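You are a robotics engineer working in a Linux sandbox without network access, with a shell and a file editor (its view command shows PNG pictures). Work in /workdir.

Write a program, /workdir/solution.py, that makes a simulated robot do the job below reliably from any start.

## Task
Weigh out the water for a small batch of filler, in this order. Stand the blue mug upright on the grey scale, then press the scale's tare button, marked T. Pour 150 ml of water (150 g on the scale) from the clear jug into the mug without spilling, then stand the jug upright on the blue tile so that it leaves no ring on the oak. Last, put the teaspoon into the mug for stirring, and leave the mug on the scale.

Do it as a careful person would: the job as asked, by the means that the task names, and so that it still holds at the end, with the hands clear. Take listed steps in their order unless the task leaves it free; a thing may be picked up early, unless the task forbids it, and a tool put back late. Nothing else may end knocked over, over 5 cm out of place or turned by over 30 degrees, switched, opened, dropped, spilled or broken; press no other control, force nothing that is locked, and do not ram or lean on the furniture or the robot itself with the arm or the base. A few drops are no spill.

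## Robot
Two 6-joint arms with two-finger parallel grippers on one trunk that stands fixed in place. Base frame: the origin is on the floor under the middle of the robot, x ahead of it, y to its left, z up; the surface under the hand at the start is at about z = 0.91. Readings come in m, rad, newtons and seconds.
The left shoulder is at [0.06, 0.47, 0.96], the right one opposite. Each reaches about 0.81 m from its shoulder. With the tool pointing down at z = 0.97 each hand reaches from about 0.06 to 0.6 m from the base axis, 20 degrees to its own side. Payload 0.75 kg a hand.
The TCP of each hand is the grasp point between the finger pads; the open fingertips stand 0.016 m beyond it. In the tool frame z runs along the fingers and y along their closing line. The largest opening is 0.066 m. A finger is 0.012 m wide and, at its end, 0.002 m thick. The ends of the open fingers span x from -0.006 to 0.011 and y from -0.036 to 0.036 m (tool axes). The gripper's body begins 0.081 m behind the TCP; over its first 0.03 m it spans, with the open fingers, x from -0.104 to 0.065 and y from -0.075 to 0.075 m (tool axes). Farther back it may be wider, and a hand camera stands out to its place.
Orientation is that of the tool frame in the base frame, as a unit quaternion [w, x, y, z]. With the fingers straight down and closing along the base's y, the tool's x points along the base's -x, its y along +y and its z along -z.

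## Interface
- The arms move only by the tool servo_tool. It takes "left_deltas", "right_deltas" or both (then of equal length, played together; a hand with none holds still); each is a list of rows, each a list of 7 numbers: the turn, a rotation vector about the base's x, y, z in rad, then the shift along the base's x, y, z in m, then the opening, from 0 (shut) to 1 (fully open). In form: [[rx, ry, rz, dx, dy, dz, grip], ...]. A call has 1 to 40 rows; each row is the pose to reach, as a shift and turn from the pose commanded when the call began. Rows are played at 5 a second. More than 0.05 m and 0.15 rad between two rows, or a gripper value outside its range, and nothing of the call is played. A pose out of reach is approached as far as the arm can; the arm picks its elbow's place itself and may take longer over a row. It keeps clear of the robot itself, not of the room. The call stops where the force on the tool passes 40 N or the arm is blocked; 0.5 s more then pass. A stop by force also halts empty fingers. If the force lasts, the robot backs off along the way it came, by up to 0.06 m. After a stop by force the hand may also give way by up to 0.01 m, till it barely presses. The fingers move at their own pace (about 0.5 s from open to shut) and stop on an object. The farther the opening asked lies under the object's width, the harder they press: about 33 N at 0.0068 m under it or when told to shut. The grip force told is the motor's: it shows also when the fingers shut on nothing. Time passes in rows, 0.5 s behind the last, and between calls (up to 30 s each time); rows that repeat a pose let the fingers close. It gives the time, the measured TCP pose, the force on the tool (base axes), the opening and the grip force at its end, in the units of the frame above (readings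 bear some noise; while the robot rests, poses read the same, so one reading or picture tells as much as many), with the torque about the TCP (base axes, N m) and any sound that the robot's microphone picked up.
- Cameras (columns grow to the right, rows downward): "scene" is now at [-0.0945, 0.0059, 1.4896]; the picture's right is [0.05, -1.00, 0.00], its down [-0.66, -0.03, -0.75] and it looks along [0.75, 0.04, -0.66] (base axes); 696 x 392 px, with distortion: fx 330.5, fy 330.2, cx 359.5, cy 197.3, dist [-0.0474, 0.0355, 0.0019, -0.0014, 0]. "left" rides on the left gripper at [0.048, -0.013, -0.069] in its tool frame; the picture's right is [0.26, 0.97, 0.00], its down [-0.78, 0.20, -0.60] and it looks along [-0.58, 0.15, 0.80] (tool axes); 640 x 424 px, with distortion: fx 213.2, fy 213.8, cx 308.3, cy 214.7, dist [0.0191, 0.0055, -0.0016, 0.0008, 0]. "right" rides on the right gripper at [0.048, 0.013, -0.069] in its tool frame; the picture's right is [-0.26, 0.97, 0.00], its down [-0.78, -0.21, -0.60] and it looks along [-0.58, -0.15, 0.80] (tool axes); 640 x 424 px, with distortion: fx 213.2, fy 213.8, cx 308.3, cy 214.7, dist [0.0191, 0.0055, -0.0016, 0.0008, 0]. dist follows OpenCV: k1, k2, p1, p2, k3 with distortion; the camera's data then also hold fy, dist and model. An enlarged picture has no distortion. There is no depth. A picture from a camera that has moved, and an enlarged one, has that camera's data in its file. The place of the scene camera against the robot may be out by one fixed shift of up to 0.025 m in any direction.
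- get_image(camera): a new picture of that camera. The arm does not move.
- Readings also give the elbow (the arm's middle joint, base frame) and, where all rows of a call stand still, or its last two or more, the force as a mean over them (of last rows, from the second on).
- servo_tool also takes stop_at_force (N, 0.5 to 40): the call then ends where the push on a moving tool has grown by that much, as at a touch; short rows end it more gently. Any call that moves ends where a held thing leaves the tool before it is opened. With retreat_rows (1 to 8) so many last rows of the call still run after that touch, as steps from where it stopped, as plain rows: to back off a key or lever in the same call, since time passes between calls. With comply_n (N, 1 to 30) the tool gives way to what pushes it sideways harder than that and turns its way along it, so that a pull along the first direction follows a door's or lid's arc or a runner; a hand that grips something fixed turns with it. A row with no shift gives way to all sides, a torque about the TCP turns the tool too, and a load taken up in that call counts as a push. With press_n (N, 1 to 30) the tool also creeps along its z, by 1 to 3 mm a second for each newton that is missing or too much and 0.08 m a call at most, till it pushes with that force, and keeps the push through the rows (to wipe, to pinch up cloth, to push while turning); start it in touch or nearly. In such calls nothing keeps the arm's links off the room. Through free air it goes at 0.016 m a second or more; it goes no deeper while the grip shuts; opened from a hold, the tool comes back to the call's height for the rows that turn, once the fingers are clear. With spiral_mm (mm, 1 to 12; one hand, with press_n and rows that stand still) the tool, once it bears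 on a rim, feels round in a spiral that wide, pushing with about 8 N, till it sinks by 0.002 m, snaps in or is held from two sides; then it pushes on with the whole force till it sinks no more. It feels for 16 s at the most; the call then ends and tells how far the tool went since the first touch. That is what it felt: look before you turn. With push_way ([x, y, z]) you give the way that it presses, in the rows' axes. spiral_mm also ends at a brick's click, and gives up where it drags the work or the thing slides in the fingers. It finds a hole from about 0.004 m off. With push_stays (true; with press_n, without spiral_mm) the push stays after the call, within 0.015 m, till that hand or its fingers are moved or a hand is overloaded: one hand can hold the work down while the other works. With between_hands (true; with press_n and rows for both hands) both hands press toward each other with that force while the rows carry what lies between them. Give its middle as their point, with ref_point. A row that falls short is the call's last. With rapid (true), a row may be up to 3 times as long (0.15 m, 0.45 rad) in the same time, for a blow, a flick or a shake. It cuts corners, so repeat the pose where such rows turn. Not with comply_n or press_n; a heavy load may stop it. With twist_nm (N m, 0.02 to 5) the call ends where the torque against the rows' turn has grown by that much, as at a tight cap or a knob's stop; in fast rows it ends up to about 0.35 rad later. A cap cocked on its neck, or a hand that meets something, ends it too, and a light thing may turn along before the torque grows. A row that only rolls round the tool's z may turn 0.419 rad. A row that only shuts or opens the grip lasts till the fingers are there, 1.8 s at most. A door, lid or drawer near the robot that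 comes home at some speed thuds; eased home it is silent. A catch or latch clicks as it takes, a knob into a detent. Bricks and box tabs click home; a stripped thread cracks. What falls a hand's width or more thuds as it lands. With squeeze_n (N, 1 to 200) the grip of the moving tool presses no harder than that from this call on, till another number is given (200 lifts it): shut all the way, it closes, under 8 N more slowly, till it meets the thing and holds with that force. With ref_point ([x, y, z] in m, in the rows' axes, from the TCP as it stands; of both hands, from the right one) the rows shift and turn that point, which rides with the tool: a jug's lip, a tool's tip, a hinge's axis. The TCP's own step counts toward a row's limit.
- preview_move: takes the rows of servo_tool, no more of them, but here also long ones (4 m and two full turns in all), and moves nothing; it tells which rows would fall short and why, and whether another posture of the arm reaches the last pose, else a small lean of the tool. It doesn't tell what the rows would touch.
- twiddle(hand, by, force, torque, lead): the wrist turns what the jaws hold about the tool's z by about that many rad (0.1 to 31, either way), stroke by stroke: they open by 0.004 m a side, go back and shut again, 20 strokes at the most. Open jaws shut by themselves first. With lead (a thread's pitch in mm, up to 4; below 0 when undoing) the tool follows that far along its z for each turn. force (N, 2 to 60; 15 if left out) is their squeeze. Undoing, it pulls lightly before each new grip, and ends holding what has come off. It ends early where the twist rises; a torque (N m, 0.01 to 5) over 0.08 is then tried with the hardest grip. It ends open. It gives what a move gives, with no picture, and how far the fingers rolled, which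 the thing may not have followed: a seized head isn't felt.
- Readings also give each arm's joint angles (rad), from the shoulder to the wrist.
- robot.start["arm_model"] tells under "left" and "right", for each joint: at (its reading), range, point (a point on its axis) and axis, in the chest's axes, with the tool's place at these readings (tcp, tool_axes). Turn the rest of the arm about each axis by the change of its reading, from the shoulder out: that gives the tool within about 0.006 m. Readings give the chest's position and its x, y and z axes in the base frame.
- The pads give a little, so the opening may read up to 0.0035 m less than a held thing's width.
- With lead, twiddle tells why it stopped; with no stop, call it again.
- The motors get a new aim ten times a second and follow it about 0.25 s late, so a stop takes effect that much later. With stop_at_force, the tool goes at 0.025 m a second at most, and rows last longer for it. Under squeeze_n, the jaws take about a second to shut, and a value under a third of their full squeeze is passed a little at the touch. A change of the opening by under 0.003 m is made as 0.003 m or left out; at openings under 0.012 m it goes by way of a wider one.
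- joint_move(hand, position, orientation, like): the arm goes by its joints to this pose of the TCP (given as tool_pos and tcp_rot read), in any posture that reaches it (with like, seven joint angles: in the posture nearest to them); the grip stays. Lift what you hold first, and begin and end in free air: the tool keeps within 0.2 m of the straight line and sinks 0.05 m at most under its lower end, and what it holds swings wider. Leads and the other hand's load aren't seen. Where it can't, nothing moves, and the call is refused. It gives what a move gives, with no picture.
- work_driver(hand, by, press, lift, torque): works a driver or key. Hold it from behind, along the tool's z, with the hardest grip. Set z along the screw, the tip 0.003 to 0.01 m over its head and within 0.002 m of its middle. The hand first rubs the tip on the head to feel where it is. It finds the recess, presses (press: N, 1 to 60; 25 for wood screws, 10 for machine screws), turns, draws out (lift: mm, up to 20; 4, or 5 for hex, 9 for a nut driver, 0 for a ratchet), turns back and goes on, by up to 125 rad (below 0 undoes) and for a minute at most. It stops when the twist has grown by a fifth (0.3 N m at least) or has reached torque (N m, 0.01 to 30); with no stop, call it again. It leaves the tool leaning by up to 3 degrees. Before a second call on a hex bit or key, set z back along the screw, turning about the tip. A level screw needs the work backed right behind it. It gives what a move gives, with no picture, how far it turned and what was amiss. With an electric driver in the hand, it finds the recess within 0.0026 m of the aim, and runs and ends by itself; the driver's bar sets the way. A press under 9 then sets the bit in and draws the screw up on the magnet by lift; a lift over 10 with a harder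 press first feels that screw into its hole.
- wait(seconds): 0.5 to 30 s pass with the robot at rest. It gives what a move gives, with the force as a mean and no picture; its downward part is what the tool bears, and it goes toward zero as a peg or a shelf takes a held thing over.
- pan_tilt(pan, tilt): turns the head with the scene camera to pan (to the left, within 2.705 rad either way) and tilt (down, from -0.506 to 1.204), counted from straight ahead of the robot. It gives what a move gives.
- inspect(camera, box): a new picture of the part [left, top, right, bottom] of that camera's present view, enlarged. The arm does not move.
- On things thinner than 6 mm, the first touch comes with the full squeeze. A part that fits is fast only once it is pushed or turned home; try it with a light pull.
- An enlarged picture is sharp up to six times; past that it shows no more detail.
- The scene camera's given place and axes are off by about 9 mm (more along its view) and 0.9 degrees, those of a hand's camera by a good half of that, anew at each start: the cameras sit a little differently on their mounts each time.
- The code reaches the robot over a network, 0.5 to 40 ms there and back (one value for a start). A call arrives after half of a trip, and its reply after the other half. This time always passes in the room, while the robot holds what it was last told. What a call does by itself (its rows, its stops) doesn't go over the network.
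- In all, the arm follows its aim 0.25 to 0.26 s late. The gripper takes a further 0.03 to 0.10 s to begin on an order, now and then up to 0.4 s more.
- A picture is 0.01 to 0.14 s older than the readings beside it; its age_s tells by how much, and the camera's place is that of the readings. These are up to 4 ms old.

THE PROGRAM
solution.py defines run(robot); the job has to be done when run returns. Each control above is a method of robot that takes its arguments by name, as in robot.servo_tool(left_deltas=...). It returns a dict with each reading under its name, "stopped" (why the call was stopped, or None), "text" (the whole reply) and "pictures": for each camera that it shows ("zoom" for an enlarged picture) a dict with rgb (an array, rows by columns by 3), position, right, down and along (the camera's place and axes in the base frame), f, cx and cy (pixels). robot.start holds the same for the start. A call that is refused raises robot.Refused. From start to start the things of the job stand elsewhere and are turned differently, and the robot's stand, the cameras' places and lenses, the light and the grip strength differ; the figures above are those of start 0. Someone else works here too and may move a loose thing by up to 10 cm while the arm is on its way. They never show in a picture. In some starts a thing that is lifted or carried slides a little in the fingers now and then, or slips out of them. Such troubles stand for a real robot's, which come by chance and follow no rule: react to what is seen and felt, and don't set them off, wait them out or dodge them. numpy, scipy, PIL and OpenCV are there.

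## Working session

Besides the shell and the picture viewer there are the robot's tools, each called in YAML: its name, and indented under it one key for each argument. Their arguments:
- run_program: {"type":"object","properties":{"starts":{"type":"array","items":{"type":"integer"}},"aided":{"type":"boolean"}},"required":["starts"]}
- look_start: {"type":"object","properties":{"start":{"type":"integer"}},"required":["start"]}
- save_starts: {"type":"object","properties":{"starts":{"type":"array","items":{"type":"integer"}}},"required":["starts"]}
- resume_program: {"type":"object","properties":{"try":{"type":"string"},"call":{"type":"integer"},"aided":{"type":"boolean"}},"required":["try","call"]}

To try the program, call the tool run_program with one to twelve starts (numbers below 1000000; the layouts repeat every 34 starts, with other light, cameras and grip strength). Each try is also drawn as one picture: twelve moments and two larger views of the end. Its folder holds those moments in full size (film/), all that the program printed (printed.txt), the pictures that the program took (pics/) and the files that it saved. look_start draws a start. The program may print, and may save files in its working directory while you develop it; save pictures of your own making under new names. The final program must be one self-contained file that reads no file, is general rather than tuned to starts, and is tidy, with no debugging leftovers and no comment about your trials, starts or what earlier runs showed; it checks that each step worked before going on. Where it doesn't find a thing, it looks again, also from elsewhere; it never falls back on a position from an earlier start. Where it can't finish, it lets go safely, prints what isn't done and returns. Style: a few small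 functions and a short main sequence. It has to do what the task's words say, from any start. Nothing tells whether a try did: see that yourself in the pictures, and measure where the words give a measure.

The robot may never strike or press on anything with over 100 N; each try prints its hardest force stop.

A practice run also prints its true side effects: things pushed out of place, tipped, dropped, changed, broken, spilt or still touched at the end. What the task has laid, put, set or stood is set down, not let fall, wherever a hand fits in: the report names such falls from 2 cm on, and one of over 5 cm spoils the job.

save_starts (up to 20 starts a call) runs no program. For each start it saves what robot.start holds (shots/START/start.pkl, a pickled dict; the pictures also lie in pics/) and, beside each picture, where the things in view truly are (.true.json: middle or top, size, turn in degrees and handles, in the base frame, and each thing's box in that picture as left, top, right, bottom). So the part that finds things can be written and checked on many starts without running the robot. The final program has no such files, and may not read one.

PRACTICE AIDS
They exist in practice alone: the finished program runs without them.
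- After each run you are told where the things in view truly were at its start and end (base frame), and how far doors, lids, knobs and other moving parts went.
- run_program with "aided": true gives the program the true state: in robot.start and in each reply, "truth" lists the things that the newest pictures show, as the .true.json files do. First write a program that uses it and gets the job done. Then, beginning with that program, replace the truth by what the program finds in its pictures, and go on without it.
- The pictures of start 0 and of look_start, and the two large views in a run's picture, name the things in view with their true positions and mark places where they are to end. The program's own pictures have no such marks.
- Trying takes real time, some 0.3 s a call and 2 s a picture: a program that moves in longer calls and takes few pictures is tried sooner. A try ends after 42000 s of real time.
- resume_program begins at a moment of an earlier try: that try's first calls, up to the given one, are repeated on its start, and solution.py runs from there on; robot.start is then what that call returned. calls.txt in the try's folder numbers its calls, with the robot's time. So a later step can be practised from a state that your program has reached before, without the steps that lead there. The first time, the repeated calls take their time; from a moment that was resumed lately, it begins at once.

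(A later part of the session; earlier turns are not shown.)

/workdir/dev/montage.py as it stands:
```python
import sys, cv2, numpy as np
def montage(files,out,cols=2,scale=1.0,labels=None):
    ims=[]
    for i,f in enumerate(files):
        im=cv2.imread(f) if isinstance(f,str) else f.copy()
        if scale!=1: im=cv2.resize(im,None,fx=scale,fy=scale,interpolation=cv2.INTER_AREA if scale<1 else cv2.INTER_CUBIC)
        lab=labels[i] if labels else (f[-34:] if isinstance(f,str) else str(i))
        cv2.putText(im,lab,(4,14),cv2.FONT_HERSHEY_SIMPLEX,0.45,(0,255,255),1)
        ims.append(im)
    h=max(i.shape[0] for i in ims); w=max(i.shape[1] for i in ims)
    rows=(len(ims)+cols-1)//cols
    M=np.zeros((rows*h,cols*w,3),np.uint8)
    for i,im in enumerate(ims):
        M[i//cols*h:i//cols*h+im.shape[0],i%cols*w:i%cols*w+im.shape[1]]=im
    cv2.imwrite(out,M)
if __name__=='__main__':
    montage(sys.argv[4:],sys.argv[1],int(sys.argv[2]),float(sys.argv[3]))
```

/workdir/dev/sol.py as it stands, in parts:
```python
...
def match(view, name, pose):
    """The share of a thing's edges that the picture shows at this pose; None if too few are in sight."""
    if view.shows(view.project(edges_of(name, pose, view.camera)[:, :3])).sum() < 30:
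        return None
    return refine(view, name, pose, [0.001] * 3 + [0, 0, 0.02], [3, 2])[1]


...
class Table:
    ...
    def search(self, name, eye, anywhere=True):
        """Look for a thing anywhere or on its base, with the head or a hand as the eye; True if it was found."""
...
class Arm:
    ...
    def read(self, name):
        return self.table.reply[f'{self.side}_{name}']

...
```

run_program:
  starts: [118,119,120,121,136,138,139,140,141,142,143,144]
  aided: true

```text
start 118: the program ran to its end; ended at 307 s after 312 calls; force stops 0; side effects: none; picture: runs/055_start118/film.png
truly, at the start (base frame, m): mug middle [0.532, -0.305, 0.957], turned -45.0 degrees; batch scale middle [0.535, -0.021, 0.919], turned -88.0 degrees; batch scale tare button middle [0.451, -0.079, 0.929], slid to -0.0 (shut 0.0, open 0.002); gauging jug middle [0.411, 0.179, 0.97], turned -168.0 degrees; navy wall tile middle [0.607, 0.211, 0.914], turned 71.0 degrees; teaspoon middle [0.364, -0.222, 0.917], turned 73.0 degrees
truly, at the end (base frame, m): mug middle [0.546, -0.075, 0.975], turned -48.0 degrees; batch scale middle [0.535, -0.021, 0.919], turned -88.0 degrees; batch scale tare button middle [0.451, -0.079, 0.929], slid to -0.0 (shut 0.0, open 0.002); gauging jug middle [0.585, 0.202, 0.978], turned -166.0 degrees; navy wall tile middle [0.607, 0.211, 0.914], turned 71.0 degrees; teaspoon middle [0.556, -0.056, 1.0], turned -167.0 degrees
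truly, parts that move: batch scale tare button slides from 0 (shut) to 2 (open) mm: -0 at the start, -0 to 2 on the way, -0 at the end
Trying to stand the mug on the scale: the handle of the mug points elsewhere.
Done, with 150 g of water in the mug.

start 119: the program ran to its end; ended at 460 s after 454 calls; force stops 0; side effects: none; picture: runs/055_start119/film.png
truly, at the start (base frame, m): mug middle [0.672, -0.342, 0.957], turned 56.0 degrees; batch scale middle [0.615, -0.1, 0.919], turned -90.0 degrees; batch scale tare button middle [0.529, -0.155, 0.929], slid to -0.0 (shut 0.0, open 0.002); gauging jug middle [0.432, 0.082, 0.97], turned -165.0 degrees; navy wall tile middle [0.755, 0.182, 0.914], turned 162.0 degrees; teaspoon middle [0.445, -0.257, 0.917], turned -100.0 degrees
truly, at the end (base frame, m): mug middle [0.57, -0.064, 0.975], turned -165.0 degrees; batch scale middle [0.615, -0.1, 0.919], turned -90.0 degrees; batch scale tare button middle [0.529, -0.155, 0.929], slid to -0.0 (shut 0.0, open 0.002); gauging jug middle [0.735, 0.198, 0.978], turned 121.0 degrees; navy wall tile middle [0.755, 0.182, 0.914], turned 162.0 degrees; teaspoon middle [0.607, -0.041, 1.001], turned -130.0 degrees
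truly, parts that move: batch scale tare button slides from 0 (shut) to 2 (open) mm: -0 at the start, -0 to 2 on the way, -0 at the end
Done, with 146 g of water in the mug.

start 120: the program ran to its end; ended at 295 s after 286 calls; force stops 0; side effects: none; picture: runs/055_start120/film.png
truly, at the start (base frame, m): mug middle [0.593, -0.295, 0.957], turned 135.0 degrees; batch scale middle [0.64, 0.052, 0.919], turned -20.0 degrees; gauging jug middle [0.441, 0.298, 0.97], turned 83.0 degrees; navy wall tile middle [0.752, 0.325, 0.914], turned 23.0 degrees; teaspoon middle [0.416, 0.1, 0.917], turned 56.0 degrees
truly, at the end (base frame, m): mug middle [0.587, 0.025, 0.975], turned -145.0 degrees; batch scale middle [0.64, 0.052, 0.919], turned -20.0 degrees; batch scale tare button middle [0.662, -0.048, 0.929], slid to -0.0 (shut 0.0, open 0.002); gauging jug middle [0.755, 0.345, 0.978], turned 80.0 degrees; navy wall tile middle [0.752, 0.325, 0.914], turned 23.0 degrees; teaspoon middle [0.624, 0.029, 1.0], turned 167.0 degrees
truly, parts that move: batch scale tare button slides from 0 (shut) to 2 (open) mm: -0 at the start, -0 to 2 on the way, -0 at the end
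Done, with 151 g of water in the mug.

start 121: the program ran to its end; ended at 367 s after 351 calls; force stops 0; side effects: none; picture: runs/055_start121/film.png
truly, at the start (base frame, m): mug middle [0.448, -0.417, 0.957], turned 116.0 degrees; batch scale middle [0.537, -0.168, 0.919], turned -104.0 degrees; batch scale tare button middle [0.44, -0.201, 0.929], slid to -0.0 (shut 0.0, open 0.002); gauging jug middle [0.377, 0.064, 0.97], turned -9.0 degrees; navy wall tile middle [0.644, 0.009, 0.914], turned -8.0 degrees; teaspoon middle [0.332, -0.351, 0.917], turned 100.0 degrees
truly, at the end (base frame, m): mug middle [0.499, -0.111, 0.975], turned 157.0 degrees; batch scale middle [0.537, -0.168, 0.919], turned -104.0 degrees; batch scale tare button middle [0.44, -0.201, 0.929], slid to -0.0 (shut 0.0, open 0.002); gauging jug middle [0.634, 0.031, 0.978], turned 98.0 degrees; navy wall tile middle [0.644, 0.009, 0.914], turned -8.0 degrees; teaspoon middle [0.539, -0.112, 1.001], turned -175.0 degrees
truly, parts that move: batch scale tare button slides from 0 (shut) to 2 (open) mm: -0 at the start, -0 to 2 on the way, -0 at the end
Trying to pour the water: the handle of the jug points elsewhere.
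Done, with 150 g of water in the mug.

start 136: the program ran to its end; ended at 348 s after 312 calls; force stops 0; side effects: none; picture: runs/055_start136/film.png
truly, at the start (base frame, m): mug middle [0.447, -0.3, 0.957], turned 163.0 degrees; batch scale middle [0.541, -0.045, 0.919], turned 100.0 degrees; batch scale tare button middle [0.616, 0.024, 0.929], slid to -0.0 (shut 0.0, open 0.002); gauging jug middle [0.391, 0.188, 0.97], turned -172.0 degrees; navy wall tile middle [0.629, 0.229, 0.914], turned 17.0 degrees; teaspoon middle [0.321, -0.019, 0.917], turned 156.0 degrees
truly, at the end (base frame, m): mug middle [0.509, -0.049, 0.975], turned -170.0 degrees; batch scale middle [0.541, -0.045, 0.919], turned 100.0 degrees; batch scale tare button middle [0.616, 0.024, 0.929], slid to -0.0 (shut 0.0, open 0.002); gauging jug middle [0.602, 0.231, 0.978], turned 170.0 degrees; navy wall tile middle [0.629, 0.229, 0.914], turned 17.0 degrees; teaspoon middle [0.536, -0.028, 0.998], turned -110.0 degrees
truly, parts that move: batch scale tare button slides from 0 (shut) to 2 (open) mm: -0 at the start, -0 to 2 on the way, -0 at the end
Done, with 152 g of water in the mug.

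start 138: the program ran to its end; ended at 534 s after 566 calls; force stops 0; side effects: none; picture: runs/055_start138/film.png
truly, at the start (base frame, m): mug middle [0.417, -0.119, 0.957], turned 1.0 degrees; batch scale middle [0.541, 0.096, 0.919], turned -172.0 degrees; gauging jug middle [0.413, 0.383, 0.97], turned 120.0 degrees; navy wall tile middle [0.629, 0.314, 0.914], turned -140.0 degrees; teaspoon middle [0.284, 0.074, 0.917], turned -68.0 degrees
truly, at the end (base frame, m): mug middle [0.534, 0.068, 0.975], turned -112.0 degrees; batch scale middle [0.541, 0.096, 0.919], turned -172.0 degrees; batch scale tare button middle [0.474, 0.173, 0.929], slid to -0.0 (shut 0.0, open 0.002); gauging jug middle [0.638, 0.329, 0.978], turned 58.0 degrees; navy wall tile middle [0.629, 0.314, 0.914], turned -140.0 degrees; teaspoon middle [0.555, 0.066, 0.999], turned 109.0 degrees
truly, parts that move: batch scale tare button slides from 0 (shut) to 2 (open) mm: -0 at the start, -0 to 2 on the way, -0 at the end
Trying to put the teaspoon into the mug: the spoon is not in the mug.
Trying to put the teaspoon into the mug: the left hand has missed the spoon.
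Trying to put the teaspoon into the mug: the left hand has missed the spoon.
Trying to put the teaspoon into the mug: the left hand has missed the spoon.
Trying to put the teaspoon into the mug: the left hand has missed the spoon.
Trying to put the teaspoon into the mug: the left hand has missed the spoon.
Trying to put the teaspoon into the mug: the left hand has missed the spoon.
Trying to put the teaspoon into the mug: the left hand has missed the spoon.
Not done: put the teaspoon into the mug

start 139: the program ran to its end; ended at 354 s after 342 calls; force stops 0; side effects: none; picture: runs/055_start139/film.png
truly, at the start (base frame, m): mug middle [0.486, -0.212, 0.957], turned -142.0 degrees; batch scale middle [0.58, 0.006, 0.919], turned -90.0 degrees; batch scale tare button middle [0.494, -0.049, 0.929], slid to -0.0 (shut 0.0, open 0.002); gauging jug middle [0.425, 0.194, 0.97], turned -123.0 degrees; navy wall tile middle [0.682, 0.252, 0.914], turned -96.0 degrees; teaspoon middle [0.344, -0.086, 0.917], turned -54.0 degrees
truly, at the end (base frame, m): mug middle [0.571, -0.048, 0.975], turned -126.0 degrees; batch scale middle [0.58, 0.006, 0.919], turned -90.0 degrees; batch scale tare button middle [0.494, -0.049, 0.929], slid to -0.0 (shut 0.0, open 0.002); gauging jug middle [0.672, 0.271, 0.978], turned 110.0 degrees; navy wall tile middle [0.682, 0.252, 0.914], turned -96.0 degrees; teaspoon middle [0.605, -0.025, 1.0], turned -167.0 degrees
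truly, parts that move: batch scale tare button slides from 0 (shut) to 2 (open) mm: -0 at the start, -0 to 2 on the way, -0 at the end
Done, with 151 g of water in the mug.

start 140: the program ran to its end; ended at 597 s after 603 calls; force stops 0; side effects: none; picture: runs/055_start140/film.png
truly, at the start (base frame, m): mug middle [0.605, -0.237, 0.957], turned 90.0 degrees; batch scale middle [0.647, -0.011, 0.919], turned -6.0 degrees; batch scale tare button middle [0.692, -0.103, 0.929], slid to -0.0 (shut 0.0, open 0.002); gauging jug middle [0.513, 0.315, 0.97], turned 152.0 degrees; navy wall tile middle [0.719, 0.349, 0.914], turned -38.0 degrees; teaspoon middle [0.448, 0.069, 0.917], turned -69.0 degrees
truly, at the end (base frame, m): mug middle [0.628, 0.001, 0.975], turned -152.0 degrees; batch scale middle [0.647, -0.011, 0.919], turned -6.0 degrees; batch scale tare button middle [0.692, -0.103, 0.929], slid to -0.0 (shut 0.0, open 0.002); gauging jug middle [0.701, 0.367, 0.978], turned 132.0 degrees; navy wall tile middle [0.719, 0.349, 0.914], turned -38.0 degrees; teaspoon middle [0.629, 0.018, 0.995], turned -18.0 degrees
truly, parts that move: batch scale tare button slides from 0 (shut) to 2 (open) mm: -0 at the start, -0 to 2 on the way, -0 at the end
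Trying to pour the water: the jug is no longer where it was.
Trying to stand the jug on the tile: the jug is not on the tile.
Trying to stand the jug on the tile: the jug is no longer where it was.
Trying to stand the jug on the tile: the jug is no longer where it was.
Trying to stand the jug on the tile: the handle of the jug points elsewhere.
Done, with 149 g of water in the mug.

start 141: the program ran to its end; ended at 348 s after 337 calls; force stops 0; side effects: none; picture: runs/055_start141/film.png
truly, at the start (base frame, m): mug middle [0.39, -0.19, 0.957], turned -171.0 degrees; batch scale middle [0.58, 0.011, 0.919], turned -90.0 degrees; batch scale tare button middle [0.494, -0.044, 0.929], slid to -0.0 (shut 0.0, open 0.002); gauging jug middle [0.534, 0.182, 0.97], turned -129.0 degrees; navy wall tile middle [0.66, 0.335, 0.914], turned -172.0 degrees; teaspoon middle [0.364, -0.053, 0.917], turned 51.0 degrees
truly, at the end (base frame, m): mug middle [0.578, 0.002, 0.975], turned -134.0 degrees; batch scale middle [0.58, 0.011, 0.919], turned -90.0 degrees; batch scale tare button middle [0.494, -0.044, 0.929], slid to -0.0 (shut 0.0, open 0.002); gauging jug middle [0.646, 0.353, 0.978], turned 120.0 degrees; navy wall tile middle [0.66, 0.335, 0.914], turned -172.0 degrees; teaspoon middle [0.61, 0.03, 1.0], turned -119.0 degrees
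truly, parts that move: batch scale tare button slides from 0 (shut) to 2 (open) mm: -0 at the start, -0 to 2 on the way, -0 at the end
Done, with 151 g of water in the mug.

start 142: the program ran to its end; ended at 347 s after 337 calls; force stops 0; side effects: none; picture: runs/055_start142/film.png
truly, at the start (base frame, m): mug middle [0.309, -0.169, 0.957], turned 173.0 degrees; batch scale middle [0.455, 0.1, 0.919], turned -90.0 degrees; batch scale tare button middle [0.369, 0.045, 0.929], slid to -0.0 (shut 0.0, open 0.002); gauging jug middle [0.3, 0.328, 0.97], turned -46.0 degrees; navy wall tile middle [0.543, 0.265, 0.914], turned -170.0 degrees; teaspoon middle [0.3, 0.103, 0.917], turned 76.0 degrees
truly, at the end (base frame, m): mug middle [0.463, 0.09, 0.975], turned -134.0 degrees; batch scale middle [0.455, 0.1, 0.919], turned -90.0 degrees; batch scale tare button middle [0.369, 0.045, 0.929], slid to -0.0 (shut 0.0, open 0.002); gauging jug middle [0.526, 0.249, 0.978], turned -124.0 degrees; navy wall tile middle [0.543, 0.265, 0.914], turned -170.0 degrees; teaspoon middle [0.496, 0.1, 0.998], turned 167.0 degrees
truly, parts that move: batch scale tare button slides from 0 (shut) to 2 (open) mm: -0 at the start, -0 to 2 on the way, -0 at the end
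Done, with 151 g of water in the mug.

start 143: the program ran to its end; ended at 279 s after 293 calls; force stops 0; side effects: none; picture: runs/055_start143/film.png
truly, at the start (base frame, m): mug middle [0.484, -0.277, 0.957], turned -44.0 degrees; batch scale middle [0.537, -0.001, 0.919], turned -89.0 degrees; batch scale tare button middle [0.452, -0.058, 0.929], slid to -0.0 (shut 0.0, open 0.002); gauging jug middle [0.372, 0.188, 0.97], turned 155.0 degrees; navy wall tile middle [0.603, 0.272, 0.914], turned 38.0 degrees; teaspoon middle [0.335, 0.042, 0.917], turned 97.0 degrees
truly, at the end (base frame, m): mug middle [0.546, -0.056, 0.975], turned -50.0 degrees; batch scale middle [0.537, -0.001, 0.919], turned -89.0 degrees; batch scale tare button middle [0.452, -0.058, 0.929], slid to -0.0 (shut 0.0, open 0.002); gauging jug middle [0.579, 0.267, 0.978], turned -176.0 degrees; navy wall tile middle [0.603, 0.272, 0.914], turned 38.0 degrees; teaspoon middle [0.544, -0.017, 1.002], turned -121.0 degrees
truly, parts that move: batch scale tare button slides from 0 (shut) to 2 (open) mm: -0 at the start, -0 to 2 on the way, -0 at the end
Done, with 151 g of water in the mug.

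start 144: the program ran to its end; ended at 438 s after 425 calls; force stops 0; side effects: none; picture: runs/055_start144/film.png
truly, at the start (base frame, m): mug middle [0.496, -0.168, 0.957], turned 86.0 degrees; batch scale middle [0.63, 0.006, 0.919], turned -90.0 degrees; batch scale tare button middle [0.544, -0.049, 0.929], slid to -0.0 (shut 0.0, open 0.002); gauging jug middle [0.462, 0.188, 0.97], turned 52.0 degrees; navy wall tile middle [0.673, 0.277, 0.914], turned -18.0 degrees; teaspoon middle [0.39, -0.03, 0.917], turned 78.0 degrees
truly, at the end (base frame, m): mug middle [0.628, 0.004, 0.975], turned -145.0 degrees; batch scale middle [0.63, 0.006, 0.919], turned -90.0 degrees; batch scale tare button middle [0.544, -0.049, 0.929], slid to -0.0 (shut 0.0, open 0.002); gauging jug middle [0.655, 0.293, 0.978], turned 127.0 degrees; navy wall tile middle [0.673, 0.277, 0.914], turned -18.0 degrees; teaspoon middle [0.63, -0.005, 0.998], turned 55.0 degrees
truly, parts that move: batch scale tare button slides from 0 (shut) to 2 (open) mm: -0 at the start, -0 to 2 on the way, -0 at the end
Done, with 150 g of water in the mug.
```

```bash
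cd /workdir; sed -n '/STEP put the teaspoon/,$p' runs/055_start138/log.txt | sed -n '/>> release/,$p' | grep -v -E "servo_tool|register|get_image" | cut -c1-140 | head -50; echo ======; sed -n '/STEP pour/,$p' runs/055_start140/log.txt | grep -E "jug|>>|STEP|tile" | grep -v register | cut -c1-130 | head -150
```

```text
   >> release
318 inspect scene
   -- match mug 0.61
   -- locate mug (544 84 928 y-113 t0) 0.61
   -- update mug True (544 84 928 y-113 t0)
   >> weigh
319 inspect scene
   -- read_display 0.95 174
320 inspect scene
321 inspect scene
   -- locate spoon (588 18 928 y16 t0) 0.35
322 inspect scene
   -- locate spoon (548 27 928 y163 t0) 0.17
323 inspect scene
   -- locate spoon (570 229 928 y-56 t0) 0.49
   -- search spoon (570 229 928 y-56 t0)
   >> recover
326 inspect scene
   -- match scale 0.88
   -- locate scale (542 96 910 y-172 t0) 0.89
   -- update scale True (542 96 910 y-172 t0)
327 inspect scene
   -- match tile None
   -- update tile True (632 315 910 y39 t0)
328 inspect scene
   -- match cup 0.85
   -- locate cup (729 -11 910 y179 t0) 0.85
   -- update cup True (729 -11 910 y179 t0)
329 inspect scene
   -- match mug 0.64
   -- locate mug (543 84 928 y-113 t0) 0.64
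   -- update mug True (544 84 928 y-113 t0)
330 inspect scene
   -- match jug 0.61
   -- locate jug (631 313 918 y56 t0) 0.59
   -- update jug True (631 313 918 y56 t0)
331 inspect scene
   -- match spoon 0.49
   -- locate spoon (571 228 928 y-56 t0) 0.47
   -- update spoon True (570 229 928 y-57 t0)
332 inspect scene
   -- match mug 0.61
   -- locate mug (543 84 928 y-113 t0) 0.60
   -- update mug True (543 84 928 y-113 t0)
333 inspect scene
   -- match spoon 0.49
   -- locate spoon (567 231 928 y-58 t0) 0.51
   -- update spoon True (570 229 928 y-57 t0)
   >> take spoon
336 inspect scene
======
   == STEP pour the water wall 313 cpu 24
   -- match jug 0.62
   -- locate jug (525 310 910 y154 t0) 0.69
   -- update jug True (526 310 910 y154 t0)
   >> take jug
   -- match jug None
   -- match jug 0.25
   >> recover
   >> release
   -- match jug 0.59
   -- locate jug (526 310 910 y154 t0) 0.59
   -- update jug True (526 310 910 y154 t0)
   -- match tile None
   -- update tile True (712 355 910 y143 t0)
   -- match jug 0.59
   -- locate jug (526 310 910 y154 t0) 0.58
   -- update jug True (526 310 910 y154 t0)
   >> take jug
   -- match jug None
   -- match jug 0.47
   -- locate jug (530 313 910 y127 t0) 0.55
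   -- spin jug (526 310 910 y154 t0) (526 310 910 y154 t0)
   -- match jug None
   -- match jug 0.73
   -- match jug None
   -- match jug 0.84
   >> stream
   == STEP stand the jug on the tile wall 2686 cpu 36
   CHECKPOINT stand_jug 285
   -- match tile None
   -- update tile True (712 355 910 y143 t0)
   >> set_down tile
   -- match tile None
   >> release
   -- match jug 0.42
   -- locate jug (728 360 918 y151 t0) 0.73
   -- locate jug (728 360 918 y151 t0) 0.73
   -- update jug True (728 360 918 y151 t0)
   -- match jug 0.72
   -- locate jug (728 360 918 y150 t0) 0.73
   -- update jug True (728 359 918 y150 t0)
   -- match jug 0.73
   -- locate jug (728 360 918 y151 t0) 0.71
   -- update jug True (728 360 918 y151 t0)
   >> take jug
   -- match jug None
   -- match jug 0.51
   -- locate jug (734 361 918 y119 t0) 0.48
   -- spin jug (728 360 918 y151 t0) (728 360 918 y151 t0)
   -- match jug None
   -- match jug 0.45
   -- locate jug (767 383 918 y55 t0) 0.32
   -- match jug None
   -- match jug 0.63
   >> set_down tile
   -- match tile 0.93
   >> release
   -- match jug 0.67
   -- locate jug (707 351 918 y132 t0) 0.63
   -- update jug True (708 351 918 y132 t0)
   -- match jug 0.63
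   -- locate jug (707 351 918 y132 t0) 0.64
   -- update jug True (707 351 918 y132 t0)
   -- match jug 0.63
   -- locate jug (707 351 918 y132 t0) 0.62
   -- update jug True (707 351 918 y132 t0)
   >> take jug
   -- match jug None
   -- match jug 0.4
   -- locate jug (714 353 918 y114 t0) 0.29
   -- spin jug (707 351 918 y132 t0) (707 351 918 y132 t0)
   -- match jug 0.74
   -- match jug 0.44
   -- match jug 0.72
   -- match jug 0.43
   >> set_down tile
   -- match tile 0.92
   >> release
   -- match jug 0.28
   -- locate jug (721 361 918 y105 t0) 0.67
   -- update jug True (720 361 918 y134 t0)
   -- match jug 0.54
   -- locate jug (721 361 918 y105 t0) 0.69
   -- update jug True (721 362 918 y136 t0)
   >> recover
   -- match tile 0.93
   -- locate tile (714 354 910 y142 t0) 0.93
   -- update tile True (714 354 910 y142 t0)
   -- match jug 0.6
   -- locate jug (721 361 918 y106 t0) 0.68
   -- update jug True (721 362 918 y137 t0)
   -- match tile 0.98
   -- locate tile (713 355 910 y142 t0) 0.91
   -- update tile True (713 355 910 y142 t0)
   -- match jug 0.62
   -- locate jug (721 361 918 y106 t0) 0.66
   -- update jug True (721 362 918 y137 t0)
   -- match jug 0.6
   -- locate jug (721 361 918 y106 t0) 0.67
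   -- update jug True (721 362 918 y137 t0)
   >> take jug
   -- match jug None
   -- match jug 0.32
   -- locate jug (710 356 918 y98 t0) 0.47
   >> recover
   >> release
   -- match tile 0.98
   -- locate tile (713 354 910 y142 t0) 0.95
   -- update tile True (713 355 910 y142 t0)
   -- match jug 0.59
   -- locate jug (721 361 918 y106 t0) 0.67
   -- update jug True (721 362 918 y137 t0)
   -- match tile 0.98
   -- locate tile (713 354 910 y142 t0) 0.95
   -- update tile True (714 354 910 y142 t0)
   -- match jug 0.6
   -- locate jug (721 361 918 y106 t0) 0.67
   -- update jug True (721 361 918 y136 t0)
   -- match jug 0.6
   -- locate jug (721 361 918 y106 t0) 0.67
   -- update jug True (721 362 918 y137 t0)
   >> take jug
   -- match jug None
   -- match jug 0.32
   -- locate jug (710 356 918 y98 t0) 0.57
   >> recover
   >> release
   -- match tile 0.98
   -- locate tile (713 354 910 y142 t0) 0.93
   -- update tile True (714 354 910 y142 t0)
   -- match jug 0.6
   -- locate jug (721 361 918 y106 t0) 0.68
   -- update jug True (721 362 918 y137 t0)
   -- match tile 0.98
   -- locate tile (713 354 910 y142 t0) 0.93
   -- update tile True (714 354 910 y142 t0)
   -- match jug 0.61
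   -- locate jug (721 361 918 y106 t0) 0.67
   -- update jug True (721 362 918 y137 t0)
   -- match jug 0.6
   -- locate jug (721 361 918 y106 t0) 0.68
   -- update jug True (721 362 918 y137 t0)
   >> take jug
   -- match jug None
   -- match jug 0.36
   -- locate jug (669 334 918 y87 t0) 0.40
   -- spin jug (721 362 918 y137 t0) (721 362 918 y107 t0)
   >> recover
   >> release
   -- match tile 0.98
```

```bash
cd /workdir && sed -n '/STEP stand the jug/,$p' runs/055_start140/log.txt | head -150 | grep -v -E "get_image|inspect" | cut -c1-140; grep -E "search|update scale" runs/055_start140/log.txt | head
```

```text
   == STEP stand the jug on the tile wall 2686 cpu 36
   CHECKPOINT stand_jug 285
   -- match tile None
   -- update tile True (712 355 910 y143 t0)
   >> set_down tile
287 servo_tool t294.7 l n3 p[ 663.4  174.  1036. ] F[19.6 -9.5 -6.5] w8.4 H[ 14 -15  28] t3 f951
288 servo_tool t295.8 l n3 p[ 647.6  208.4 1018.4] F[ 18.9 -10.7  -6. ] w8.4 H[ 17 -15  31] t3 f931
289 servo_tool t297.0 l n3 p[ 631.6  241.4 1019.9] F[ 18.5 -10.3  -6.3] w8.4 H[ 22 -16  34] t2 f929
290 servo_tool t298.1 l n3 p[ 642.4  279.7 1031.9] F[-15.9   9.4  -1.3] w8.4 H[ 25 -19  36] t2 f938
291 servo_tool t299.3 l n3 p[ 651.2  319.3 1031. ] F[-16.4  10.3  -1.2] w8.4 H[ 28 -22  39] t2 f935
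292 servo_tool t300.4 l n3 p[ 659.5  358.3 1029.4] F[-18.5   9.8  -1. ] w8.4 H[ 30 -25  41] t1 f932
293 servo_tool t301.3 l n1 p[ 664.3  358.  1028.1] F[-11.4   4.9  -1.8] w8.4 H[ 29 -24  41] t2 f931
   -- register  n0 [ -3.6   7.8  10.4  -1.5 -16.   20.7]
   -- match tile None
   -- register  n0 [ -3.3   7.7  10.9  -1.6 -16.8  21.2]
   -- register ['jug'] n30 [  2.   -6.4   1.4   1.8   9.5 -11.6]
   -- register ['jug'] n28 [   2.4   -4.9    2.9  163.7 -159.9  -30.5]
   -- register ['jug'] n25 [   8.5    1.2    0.     5.5 -143.8  -65.8]
   -- register ['jug'] n25 [  1.4  -4.7   0.3 167.9 -95.5 -56. ]
   -- track 8 (715 352 938 y166 t0) ERR [-7.8 -6.8  6.1] yaw 150 tilt 2
299 servo_tool t303.9 l n2 p[ 662.8  364.1 1019.3] F[ 3.5 -2.6  2.9] w8.4 H[ 30 -23  41] t2 f922
300 servo_tool t304.7 l n1 p[ 662.3  364.  1018.5] F[20.  -9.5 -5.1] w8.4 H[ 30 -23  41] t2 f921
301 servo_tool t305.4 l n1 p[ 662.   364.1 1019.3] F[18.7 -9.4 -5.8] w8.4 H[ 30 -23  41] t2 f922
302 servo_tool t306.2 l n1 p[ 661.8  364.2 1021.8] F[ 21.2 -10.3  -6.1] w8.4 H[ 29 -23  41] t2 f924
303 servo_tool t306.9 l n1 p[ 662.7  363.9 1017.4] F[0.  0.  2.9] w8.4 H[ 29 -23  41] t3 f920
304 servo_tool t307.7 l n1 p[ 663.   363.7 1013.3] F[-1.6  1.9  3.1] w8.4 H[ 29 -23  41] t2 f916
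305 servo_tool t308.4 l n1 p[ 663.   363.2 1012.9] F[ 3.7 -1.1  6.5] w8.4 H[ 29 -23  41] t3 f915
306 servo_tool t309.2 l n1 p[ 663.3  362.9 1012.2] F[ 3.3 -2.   6.5] w8.4 H[ 28 -23  41] t3 f915
   -- descend [  1.7   2.5   5.1  -2.8 -21.1   7.9]
   >> release
308 servo_tool t310.5 l n1 p[ 663.1  361.2 1012.3] F[-9.9  6.2 -2.5] w34.3
309 servo_tool t312.7 l n8 p[ 607.5  315.5 1030. ] F[ 18.6 -10.6  -4. ] w34.3
310 servo_tool t319.5 l n31 p[ 309.5  520.9 1191.8] F[7.3 1.8 9.7] w34.3
   -- match jug 0.42
   -- locate jug (728 360 918 y151 t0) 0.73
   -- locate jug (728 360 918 y151 t0) 0.73
   -- update jug True (728 360 918 y151 t0)
   -- match jug 0.72
   -- locate jug (728 360 918 y150 t0) 0.73
   -- update jug True (728 359 918 y150 t0)
   -- match jug 0.73
   -- locate jug (728 360 918 y151 t0) 0.71
   -- update jug True (728 360 918 y151 t0)
   >> take jug
315 servo_tool t327.2 l n31 p[ 608.   319.2 1069.5] F[-15.8  11.5  -3.3] w34.3
316 servo_tool t328.0 l n1 p[ 611.   321.2 1071.2] F[-15.4  10.9  -3.5] w34.3
   -- register  n56 [-3.3 -6.9  2.4 10.  -3.  33.1]
   -- match jug None
   -- match jug 0.51
   -- locate jug (734 361 918 y119 t0) 0.48
   -- spin jug (728 360 918 y151 t0) (728 360 918 y151 t0)
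319 servo_tool t330.4 l n6 p[ 647.3  353.2 1033.1] F[-17.8   8.4  -1.5] w34.3
320 servo_tool t331.1 l n1 p[ 648.7  351.7 1031.7] F[-18.2   9.6  -3.3] w34.3
321 servo_tool t331.9 l n1 p[ 646.1  351.9 1029.4] F[ 3.8 -0.9  5.1] w34.3
322 servo_tool t332.6 l n1 p[ 646.8  350.2 1030.4] F[17.4 -8.8 -1.5] w34.3
323 servo_tool t333.4 l n1 p[ 647.3  351.4 1032.7] F[11.9 -7.4 -1.9] w34.3
   -- register  n41 [  4.2   4.4  -5.2  -1.7  -7.7 -17.7]
   -- match jug None
   -- match jug 0.45
   -- locate jug (767 383 918 y55 t0) 0.32
326 servo_tool t335.3 l n4 p[ 671.6  372.2 1017. ] F[-19.5   6.6   0.5] w34.3
327 servo_tool t336.1 l n1 p[ 672.   372.4 1014.2] F[-18.    8.4  -1.2] w34.3
328 servo_tool t336.9 l n1 p[ 670.9  370.7 1013.2] F[20.2 -8.8 -0.9] w34.3
   -- register  n40 [-4.2 -2.1  0.3 16.3  1.8  3.5]
   -- match jug None
   -- match jug 0.63
331 servo_tool t338.2 l n1 p[ 670.   370.1 1012.9] F[ 6.9 -3.2  0.1] w8.8
332 servo_tool t339.2 l n2 p[ 671.1  374.6 1031.4] F[ -1.2  -0.3 -10.5] w8.8 H[ 20 -30  39] t1 f934
333 servo_tool t339.9 l n1 p[ 670.6  376.5 1031.1] F[ 2.2 -0.2  2. ] w8.8 H[ 20 -31  39] t2 f934
334 servo_tool t340.7 l n1 p[ 669.9  374.4 1029.9] F[ 4.2 -2.   3.2] w8.8 H[ 21 -31  40] t2 f932
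   -- register  n0 [-1.3  0.6 -0.8  3.3  4.8 -6.2]
   -- register ['jug'] n39 [ -8.1  -4.4   1.5  40.1 -16.6  33.4]
   -- register ['jug'] n37 [  -7.4   -3.6    1.3  212.7 -206.3   21.2]
   -- register ['jug'] n30 [  -2.4    0.4    3.9  220.6 -163.6   45.6]
   -- register ['jug'] n0 [  2.2   2.7   0.4 127.7 -45.1 -18.9]
   -- track 10 (723 365 935 y153 t3) ERR [-0.8 -1.3  2.4] yaw 149 tilt 2
   >> set_down tile
338 servo_tool t343.4 l n3 p[ 711.   377.6 1037.9] F[-23.5   7.6  -4.4] w8.8 H[ 19 -31  37] t0 f944
339 servo_tool t344.6 l n3 p[ 674.1  385.2 1029.2] F[21.  -8.  -2.6] w8.8 H[ 14 -26  34] t1 f939
340 servo_tool t345.4 l n1 p[ 670.5  385.5 1025.5] F[21.3 -8.4 -3.5] w8.8 H[ 14 -27  34] t2 f934
   -- register  n0 [-1.4 -1.5 -2.  -1.   1.8 -1.6]
   -- match tile 0.93
   -- register  n0 [-1.2 -1.2 -1.7  0.4  3.3 -4.1]
   -- register ['jug'] n57 [ -1.8  -0.2   1.1 -22.1  29.3  37.4]
   -- register ['jug'] n55 [  -2.    -0.3    1.2   81.9 -197.1   44.7]
   -- register ['jug'] n54 [  -2.1   -0.4    1.3  185.3 -422.6   52.4]
   -- register ['jug'] n40 [   5.1    3.9   -1.7  119.3 -209.    10.8]
   -- track 5 (704 356 938 y137 t2) ERR [-2.8 -2.4  2.6] yaw 131 tilt 2
346 servo_tool t348.3 l n3 p[ 671.3  383.7 1019.2] F[19.6 -7.6 -2.4] w8.8 H[ 14 -25  34] t1 f930
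347 servo_tool t349.0 l n1 p[ 671.8  385.6 1021.4] F[-17.    6.   -1.8] w8.8 H[ 15 -25  34] t1 f930
348 servo_tool t349.8 l n1 p[ 672.1  385.2 1018.5] F[-16.7   4.7  -1.8] w8.8 H[ 14 -25  33] t1 f929
349 servo_tool t350.5 l n1 p[ 673.3  384.9 1018.6] F[-17.5   6.2  -2.6] w8.8 H[ 14 -25  34] t1 f929
350 servo_tool t351.3 l n1 p[ 671.2  386.3 1010.3] F[ 2.8 -1.2  4.6] w8.8 H[ 14 -25  34] t1 f921
351 servo_tool t352.0 l n1 p[ 671.8  385.6 1006.8] F[ 2.1 -1.5  5.4] w8.8 H[ 13 -25  33] t1 f918
352 servo_tool t352.8 l n1 p[ 671.6  385.4 1006.5] F[ 2.3 -0.1  6.8] w8.8 H[ 13 -24  34] t1 f918
   -- descend [ -1.4   5.1   2.4  -4.9 -11.8  19.3]
354 servo_tool t354.0 l n3 p[ 671.5  389.2 1020.6] F[-0.5  0.1 -9.7] w8.8 H[ 13 -25  34] t1 f931
355 servo_tool t355.2 l n3 p[ 667.3  384.3 1017.4] F[19.3 -7.8 -4.7] w8.8 H[ 13 -24  34] t1 f929
356 servo_tool t355.9 l n1 p[ 667.2  384.  1019.5] F[  0.5  -0.9 -10.6] w8.8 H[ 14 -23  33] t1 f931
357 servo_tool t356.7 l n1 p[ 666.1  384.5 1011.2] F[ 2.5 -2.6  3.3] w8.8 H[ 13 -24  33] t1 f923
358 servo_tool t357.4 l n1 p[ 666.5  384.7 1006.4] F[ 1.4 -2.3  4.4] w8.8 H[ 12 -23  33] t1 f919
359 servo_tool t358.2 l n1 p[ 667.   384.3 1005.2] F[ 1.2 -1.7  4.6] w8.8 H[ 12 -24  32] t1 f917
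   -- descend [-0.5  4.3 -0.2  0.5 -7.4  8.8]
361 servo_tool t359.2 l n2 p[ 667.   388.5 1021.9] F[ 0.9  0.1 -9.1] w8.8 H[ 13 -24  33] t1 f933
362 servo_tool t360.4 l n3 p[ 661.5  381.  1022.1] F[-17.    6.6  -4. ] w8.8 H[ 15 -25  34] t0 f933
363 servo_tool t361.1 l n1 p[ 663.4  379.  1023.5] F[-17.2   7.   -1.4] w8.8 H[ 15 -26  34] t1 f933
364 servo_tool t361.9 l n1 p[ 664.1  378.8 1021.1] F[ 2.6 -1.7  3.9] w8.8 H[ 15 -25  34] t1 f931
365 servo_tool t362.6 l n1 p[ 663.4  379.3 1016.5] F[17.3 -7.1 -5.6] w8.8 H[ 14 -25  34] t1 f927
366 servo_tool t363.4 l n1 p[ 662.1  381.4 1019.4] F[ 9.  -2.2 -8.4] w8.8 H[ 14 -25  34] t1 f929
367 servo_tool t364.1 l n1 p[ 663.7  380.1 1024.8] F[ 1.3  0.  -9.5] w8.8 H[ 14 -25  34] t0 f935
368 servo_tool t364.9 l n1 p[ 662.1  376.5 1017. ] F[ 2.5 -1.7  3.3] w8.8 H[ 15 -25  34] t1 f928
369 servo_tool t365.6 l n1 p[ 661.1  376.2 1012.3] F[ 2.9 -2.1  5. ] w8.8 H[ 14 -25  34] t0 f923
370 servo_tool t366.4 l n1 p[ 662.4  375.8 1007.8] F[ 0.8 -2.2  3.6] w8.8 H[ 14 -24  34] t0 f918
371 servo_tool t367.1 l n1 p[ 662.9  375.8 1006.4] F[ 2.8 -1.6  6.2] w8.8 H[ 14 -24  34] t1 f918
372 servo_tool t367.9 l n1 p[ 662.9  375.8 1005.9] F[ 3.6 -2.2  7.2] w8.8 H[ 14 -24  34] t1 f917
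   -- descend [  0.   -0.2  -1.4  -4.  -21.4   9.4]
   >> release
373 servo_tool t368.6 l n1 p[ 662.7  376.5 1004. ] F[ 1.3  1.5 -0.7] w33.6
374 servo_tool t370.8 l n8 p[ 599.2  356.9 1040.7] F[16.2 -5.2 -2.6] w33.6
375 servo_tool t375.7 l n22 p[ 306.4  517.2 1186.9] F[ -2.3  -1.6 -10.1] w33.6
   -- match jug 0.67
   -- locate jug (707 351 918 y132 t0) 0.63
   -- search scale (655 -10 901 y-7 t0)
   -- search mug (602 -253 910 y91 t0)
   -- search jug (522 308 910 y154 t0)
   -- search tile False
   -- search tile (712 355 910 y143 t0)
   -- search cup (827 -96 910 y174 t0)
   -- search spoon (442 73 910 y-68 t0)
   -- update scale True (642 -8 910 y-6 t0)
   -- update scale True (642 -8 910 y-6 t0)
   -- update scale True (642 -8 910 y-6 t0)
```

```bash
cd /workdir && sed -n '/STEP stand the jug/,$p' runs/055_start140/log.txt | sed -n '165,260p' | grep -v -E "get_image" | cut -c1-140
```

```text
   -- match jug None
   -- match jug 0.4
   -- locate jug (714 353 918 y114 t0) 0.29
   -- spin jug (707 351 918 y132 t0) (707 351 918 y132 t0)
382 servo_tool t384.5 l n7 p[ 637.6  359.2 1025.1] F[-15.3   6.7   0. ] w33.6
383 servo_tool t385.3 l n1 p[ 639.5  359.1 1026. ] F[-15.6   7.2  -0.1] w33.6
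384 inspect scene
   -- register  n39 [-5.2 -5.8 -1.  11.1 -3.5 50. ]
   -- match jug 0.74
   -- match jug 0.44
386 servo_tool t387.1 l n4 p[ 665.6  378.3 1012. ] F[-16.7   6.6   1.2] w33.6
387 servo_tool t387.9 l n1 p[ 667.1  377.1 1010.7] F[-16.4   5.6   0.7] w33.6
388 servo_tool t388.6 l n1 p[ 667.2  377.5 1015. ] F[-15.6   7.9   1.4] w33.6
389 servo_tool t389.4 l n1 p[ 667.3  375.6 1012.2] F[ 3.5 -3.4  4.8] w33.6
390 servo_tool t390.1 l n1 p[ 667.1  377.1 1010.1] F[15.4 -6.6 -5.2] w33.6
391 servo_tool t390.9 l n1 p[ 666.6  379.6 1014.7] F[-1.   1.5 -7.6] w33.6
392 inspect scene
   -- register  n32 [-5.4 -2.3 -1.  -1.  -3.3 21.2]
   -- match jug 0.72
   -- match jug 0.43
394 servo_tool t392.2 l n1 p[ 666.8  379.8 1016.3] F[ 0.6 -1.4 -1.9] w9.5
395 servo_tool t393.2 l n2 p[ 668.   381.  1034.4] F[ 0.6  0.  -9.8] w9.5 H[ 29 -28  27] t6 f934
396 servo_tool t393.9 l n1 p[ 666.8  381.2 1030.1] F[20.2 -8.9 -4.3] w9.5 H[ 28 -28  27] t6 f930
   -- register  n0 [0. 0. 0. 0. 0. 0.]
398 inspect scene
   -- register ['jug'] n47 [ -9.3   0.3   1.4 -85.5  55.6 111.9]
   -- register ['jug'] n46 [  -9.3    0.3    1.4   63.5 -145.1  114.2]
   -- register ['jug'] n46 [  -1.7    4.4   -1.5  170.1 -213.4   69.6]
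   -- register ['jug'] n37 [ -3.9   5.6  -1.2 125.2 -36.  -63.1]
   -- track 14 (701 351 936 y137 t6) ERR [-0.2 -1.5  0.9] yaw 132 tilt 6
   >> set_down tile
400 servo_tool t397.0 l n3 p[ 679.9  386.7 1037.2] F[19.9 -8.4 -5.1] w9.5 H[ 27 -24  25] t1 f942
401 servo_tool t397.7 l n1 p[ 683.9  388.  1034.9] F[19.2 -6.9 -5.9] w9.5 H[ 27 -23  24] t1 f940
402 inspect scene
   -- register  n0 [0. 0. 0. 0. 0. 0.]
   -- match tile 0.92
   -- register  n0 [0. 0. 0. 0. 0. 0.]
405 inspect scene
   -- register ['jug'] n59 [ -7.7  -1.7   1.6  -8.3 -14.1 112.6]
   -- register ['jug'] n56 [  -7.1   -2.5    2.3  123.5 -199.7   89.4]
   -- register ['jug'] n58 [  -2.7   -0.2   -2.   187.2 -394.8   68.3]
   -- register ['jug'] n36 [  -2.4    1.7   -4.4   16.2 -105.8  -58.6]
   -- track 8 (711 360 944 y132 t1) ERR [-4.3 -2.3  2.1] yaw 120 tilt 1
407 servo_tool t400.6 l n3 p[ 689.3  388.3 1031.8] F[17.5 -6.5 -4.9] w9.5 H[ 25 -22  23] t1 f938
408 servo_tool t401.6 l n2 p[ 691.3  387.5 1025.8] F[19.6 -6.8 -6.5] w9.5 H[ 24 -21  22] t2 f932
409 servo_tool t402.3 l n1 p[ 691.2  389.8 1023.2] F[ 3.8 -1.9  2.2] w9.5 H[ 24 -22  21] t1 f931
410 servo_tool t403.1 l n1 p[ 691.   388.6 1022.2] F[-16.8   5.9   0.3] w9.5 H[ 24 -22  22] t1 f930
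411 servo_tool t403.8 l n1 p[ 690.9  387.3 1015.3] F[ 2.3 -0.1  2.8] w9.5 H[ 24 -22  22] t2 f923
412 servo_tool t404.6 l n1 p[ 691.2  386.9 1010.4] F[ 2.6 -0.2  5.3] w9.5 H[ 23 -22  22] t2 f918
413 servo_tool t405.3 l n1 p[ 690.8  387.3 1009.2] F[ 3.5 -0.1  6. ] w9.5 H[ 23 -22  22] t1 f918
   -- descend [ 0.   1.9  2.8 -6.4 -4.4 16.3]
414 inspect scene
415 servo_tool t406.6 l n3 p[ 691.   388.7 1027.2] F[ -0.2  -0.5 -10.2] w9.5 H[ 25 -22  22] t1 f935
416 servo_tool t407.8 l n3 p[ 689.5  386.3 1021. ] F[17.  -5.6 -4.1] w9.5 H[ 22 -20  21] t2 f931
417 servo_tool t408.6 l n1 p[ 690.4  387.8 1020.5] F[14.3 -5.  -5.8] w9.5 H[ 22 -20  21] t2 f931
418 servo_tool t409.3 l n1 p[ 690.5  389.8 1013.6] F[ 3.7 -0.7  4.9] w9.5 H[ 22 -20  21] t2 f924
419 servo_tool t410.1 l n1 p[ 690.5  390.1 1008.7] F[ 3.  -0.7  4. ] w9.5 H[ 21 -20  21] t2 f920
420 servo_tool t410.8 l n1 p[ 690.6  390.5 1005.9] F[ 2.7 -0.3  5.5] w9.5 H[ 21 -19  22] t2 f917
421 servo_tool t411.6 l n1 p[ 691.1  390.3 1005.7] F[ 2.8 -0.4  7.4] w9.5 H[ 22 -19  21] t2 f916
   -- descend [  0.7   5.1   0.1  -3.3 -15.6  10.8]
422 inspect scene
423 servo_tool t412.8 l n3 p[ 692.6  393.3 1023.3] F[-0.5 -0.2 -9.9] w9.5 H[ 21 -19  22] t3 f934
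424 servo_tool t414.0 l n3 p[ 694.7  393.5 1021. ] F[18.7 -5.6 -6.3] w9.5 H[ 21 -19  20] t3 f933
425 servo_tool t415.1 l n3 p[ 697.1  390.6 1018.8] F[14.9 -5.  -7.6] w9.5 H[ 19 -19  18] t2 f933
426 servo_tool t415.9 l n1 p[ 698.   390.9 1011.7] F[ 3.  -1.   2.4] w9.5 H[ 19 -19  18] t3 f926
427 servo_tool t416.8 l n1 p[ 698.8  391.1 1006.1] F[ 1.8 -1.2  4.5] w9.5 H[ 19 -18  19] t2 f921
428 servo_tool t417.6 l n1 p[ 698.6  391.1 1003.1] F[ 3.9 -0.8  4.9] w9.5 H[ 19 -18  19] t3 f917
429 servo_tool t418.3 l n1 p[ 698.8  391.6 1002.7] F[3.4 0.1 6.8] w9.5 H[ 19 -19  19] t3 f917
   -- descend [ 2.7  3.3 -0.6 -3.1 -7.8  8.2]
   >> release
430 servo_tool t419.6 l n1 p[ 698.9  391.3 1001.9] F[-6.3  1.3 -2.5] w34.3
431 servo_tool t421.8 l n8 p[ 626.2  384.5 1015.4] F[16.5 -2.2 -3.9] w34.3
432 servo_tool t427.3 l n25 p[ 309.1  519.5 1185.3] F[ -4.6  -2.  -11.8] w34.3
433 inspect scene
   -- match jug 0.28
   -- locate jug (721 361 918 y105 t0) 0.67
   -- update jug True (720 361 918 y134 t0)
434 inspect scene
   -- match jug 0.54
   -- locate jug (721 361 918 y105 t0) 0.69
   -- update jug True (721 362 918 y136 t0)
   >> recover
435 servo_tool t428.9 l n3 p[ 308.   520.3 1187.7] F[ -7.5  -0.8 -12.3] w34.3
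436 servo_tool t430.1 r n3 p[ 313.4 -520.1 1193.5] F[ -3.9   0.6 -12.3] w0.0
437 inspect scene
   -- match scale 0.83
   -- locate scale (642 -8 910 y-6 t0) 0.81
   -- update scale True (642 -8 910 y-6 t0)
438 inspect scene
```

```bash
cd /workdir && cat > dev/t82.py <<'E'
"""jug placement statistics from the logs"""
import sys,glob,re; import numpy as np
for run in sorted(sum([glob.glob('runs/%s_start*'%k) for k in sys.argv[1:]],[])):
    try: L=open(run+'/log.txt').read()
    except: continue
    if 'STEP stand the jug' not in L: continue
    L=L[L.index('STEP stand the jug'):]; L=L[:L.index('STEP put')] if 'STEP put' in L else L
    tile=None; out=[]; n=0; wait=False
    for l in L.split('\n'):
        m=re.search(r'update tile True \((\S+) (\S+) \S+ y(\S+)',l)
        if m: tile=list(map(float,m.groups()))
        if '>> set_down' in l: n=0; wait=True; tr=''
        if '-- descend' in l: n+=1
        m=re.search(r'ERR (\[.*\])',l)
        if m: tr=m.group(1)
        m=re.search(r'update jug True \((\S+) (\S+) \S+ y(\S+)',l)
        if m and wait and tile:
            wait=False; x,y,_=map(float,m.groups()); a=np.radians(tile[2]); d=np.array([x-tile[0],y-tile[1]])
            out.append('d%d across %+.0f'%(n,-np.sin(a)*d[0]+np.cos(a)*d[1]))
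    print(run[5:],' | '.join(out))
E
python dev/t82.py 053 054 055
```

```text
053_start10 d1 across -5 | d3 across +1
053_start103 d2 across -1
053_start106 d1 across -21 | d3 across +3
053_start13 d2 across +1
053_start17 d3 across +4
053_start19 d1 across +1
053_start34 d1 across +0
053_start37 d2 across -0
053_start43 d2 across +1
053_start52 d2 across -3
053_start69 d1 across +2
053_start71 d1 across -7 | d2 across +3
054_start108 d2 across +2
054_start109 d2 across -1
054_start110 d2 across +2
054_start111 d2 across -1
054_start112 d2 across -2
054_start113 d2 across +1
054_start114 d2 across -1
054_start115 d2 across -2
054_start116 d2 across -1
054_start117 d2 across +6 | d2 across -6 | d3 across -5
054_start17 d3 across -11 | d3 across +4
054_start19 d1 across -5 | d2 across +4
055_start118 d1 across -4
055_start119 d3 across -11 | d3 across +3
055_start120 d2 across -0
055_start121 d3 across +2
055_start136 d1 across -1
055_start138 d2 across -1
055_start139 d3 across +0
055_start140 d1 across -14 | d3 across +6 | d3 across -10 | d2 across -2
055_start141 d2 across -0
055_start142 d2 across +3
055_start143 d2 across -2
055_start144 d3 across +1
```

```bash
cd /workdir && cat > dev/pp.py <<'E'
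"""pictures of a run by log line"""
import glob,re
def pics_by_line(run):
    log=open(run+'/log.txt').read().split('\n')
    pics=sorted(glob.glob(run+'/pics/*_zoom.png'),key=lambda p:int(p.split('/')[-1].split('_')[0]))
    ins=[i for i,l in enumerate(log) if re.match(r'\d+ inspect',l)]
    assert len(ins)==len(pics)
    return log,dict(zip(ins,pics))
E
cat > dev/t83.py <<'E'
import sys; sys.path.insert(0,'dev')
from pp import *
import os
out=[]
for r in sys.argv[1:]:
    log,pics=pics_by_line('runs/'+r); a=[i for i,l in enumerate(log) if 'STEP stand the jug' in l][0]
    k=[i for i in pics if i>a and '-- descend' in log[i-1]][:1]; j=[i for i in pics if k and i>k[0] and 'match jug' in log[i+1]][:1]
    out+=[pics[i] for i in k+j]
print(out); os.system('python dev/montage.py /tmp/m.png 4 0.68 '+' '.join(out))
E
python dev/t83.py 055_start119 055_start140 053_start106 054_start117 053_start71 055_start118
```

```text
['runs/055_start119/pics/353_zoom.png', 'runs/055_start119/pics/380_zoom.png', 'runs/055_start140/pics/335_zoom.png', 'runs/055_start140/pics/340_zoom.png', 'runs/053_start106/pics/343_zoom.png', 'runs/053_start106/pics/362_zoom.png', 'runs/054_start117/pics/260_zoom.png', 'runs/054_start117/pics/276_zoom.png', 'runs/053_start71/pics/309_zoom.png', 'runs/053_start71/pics/313_zoom.png', 'runs/055_start118/pics/292_zoom.png', 'runs/055_start118/pics/297_zoom.png']
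```

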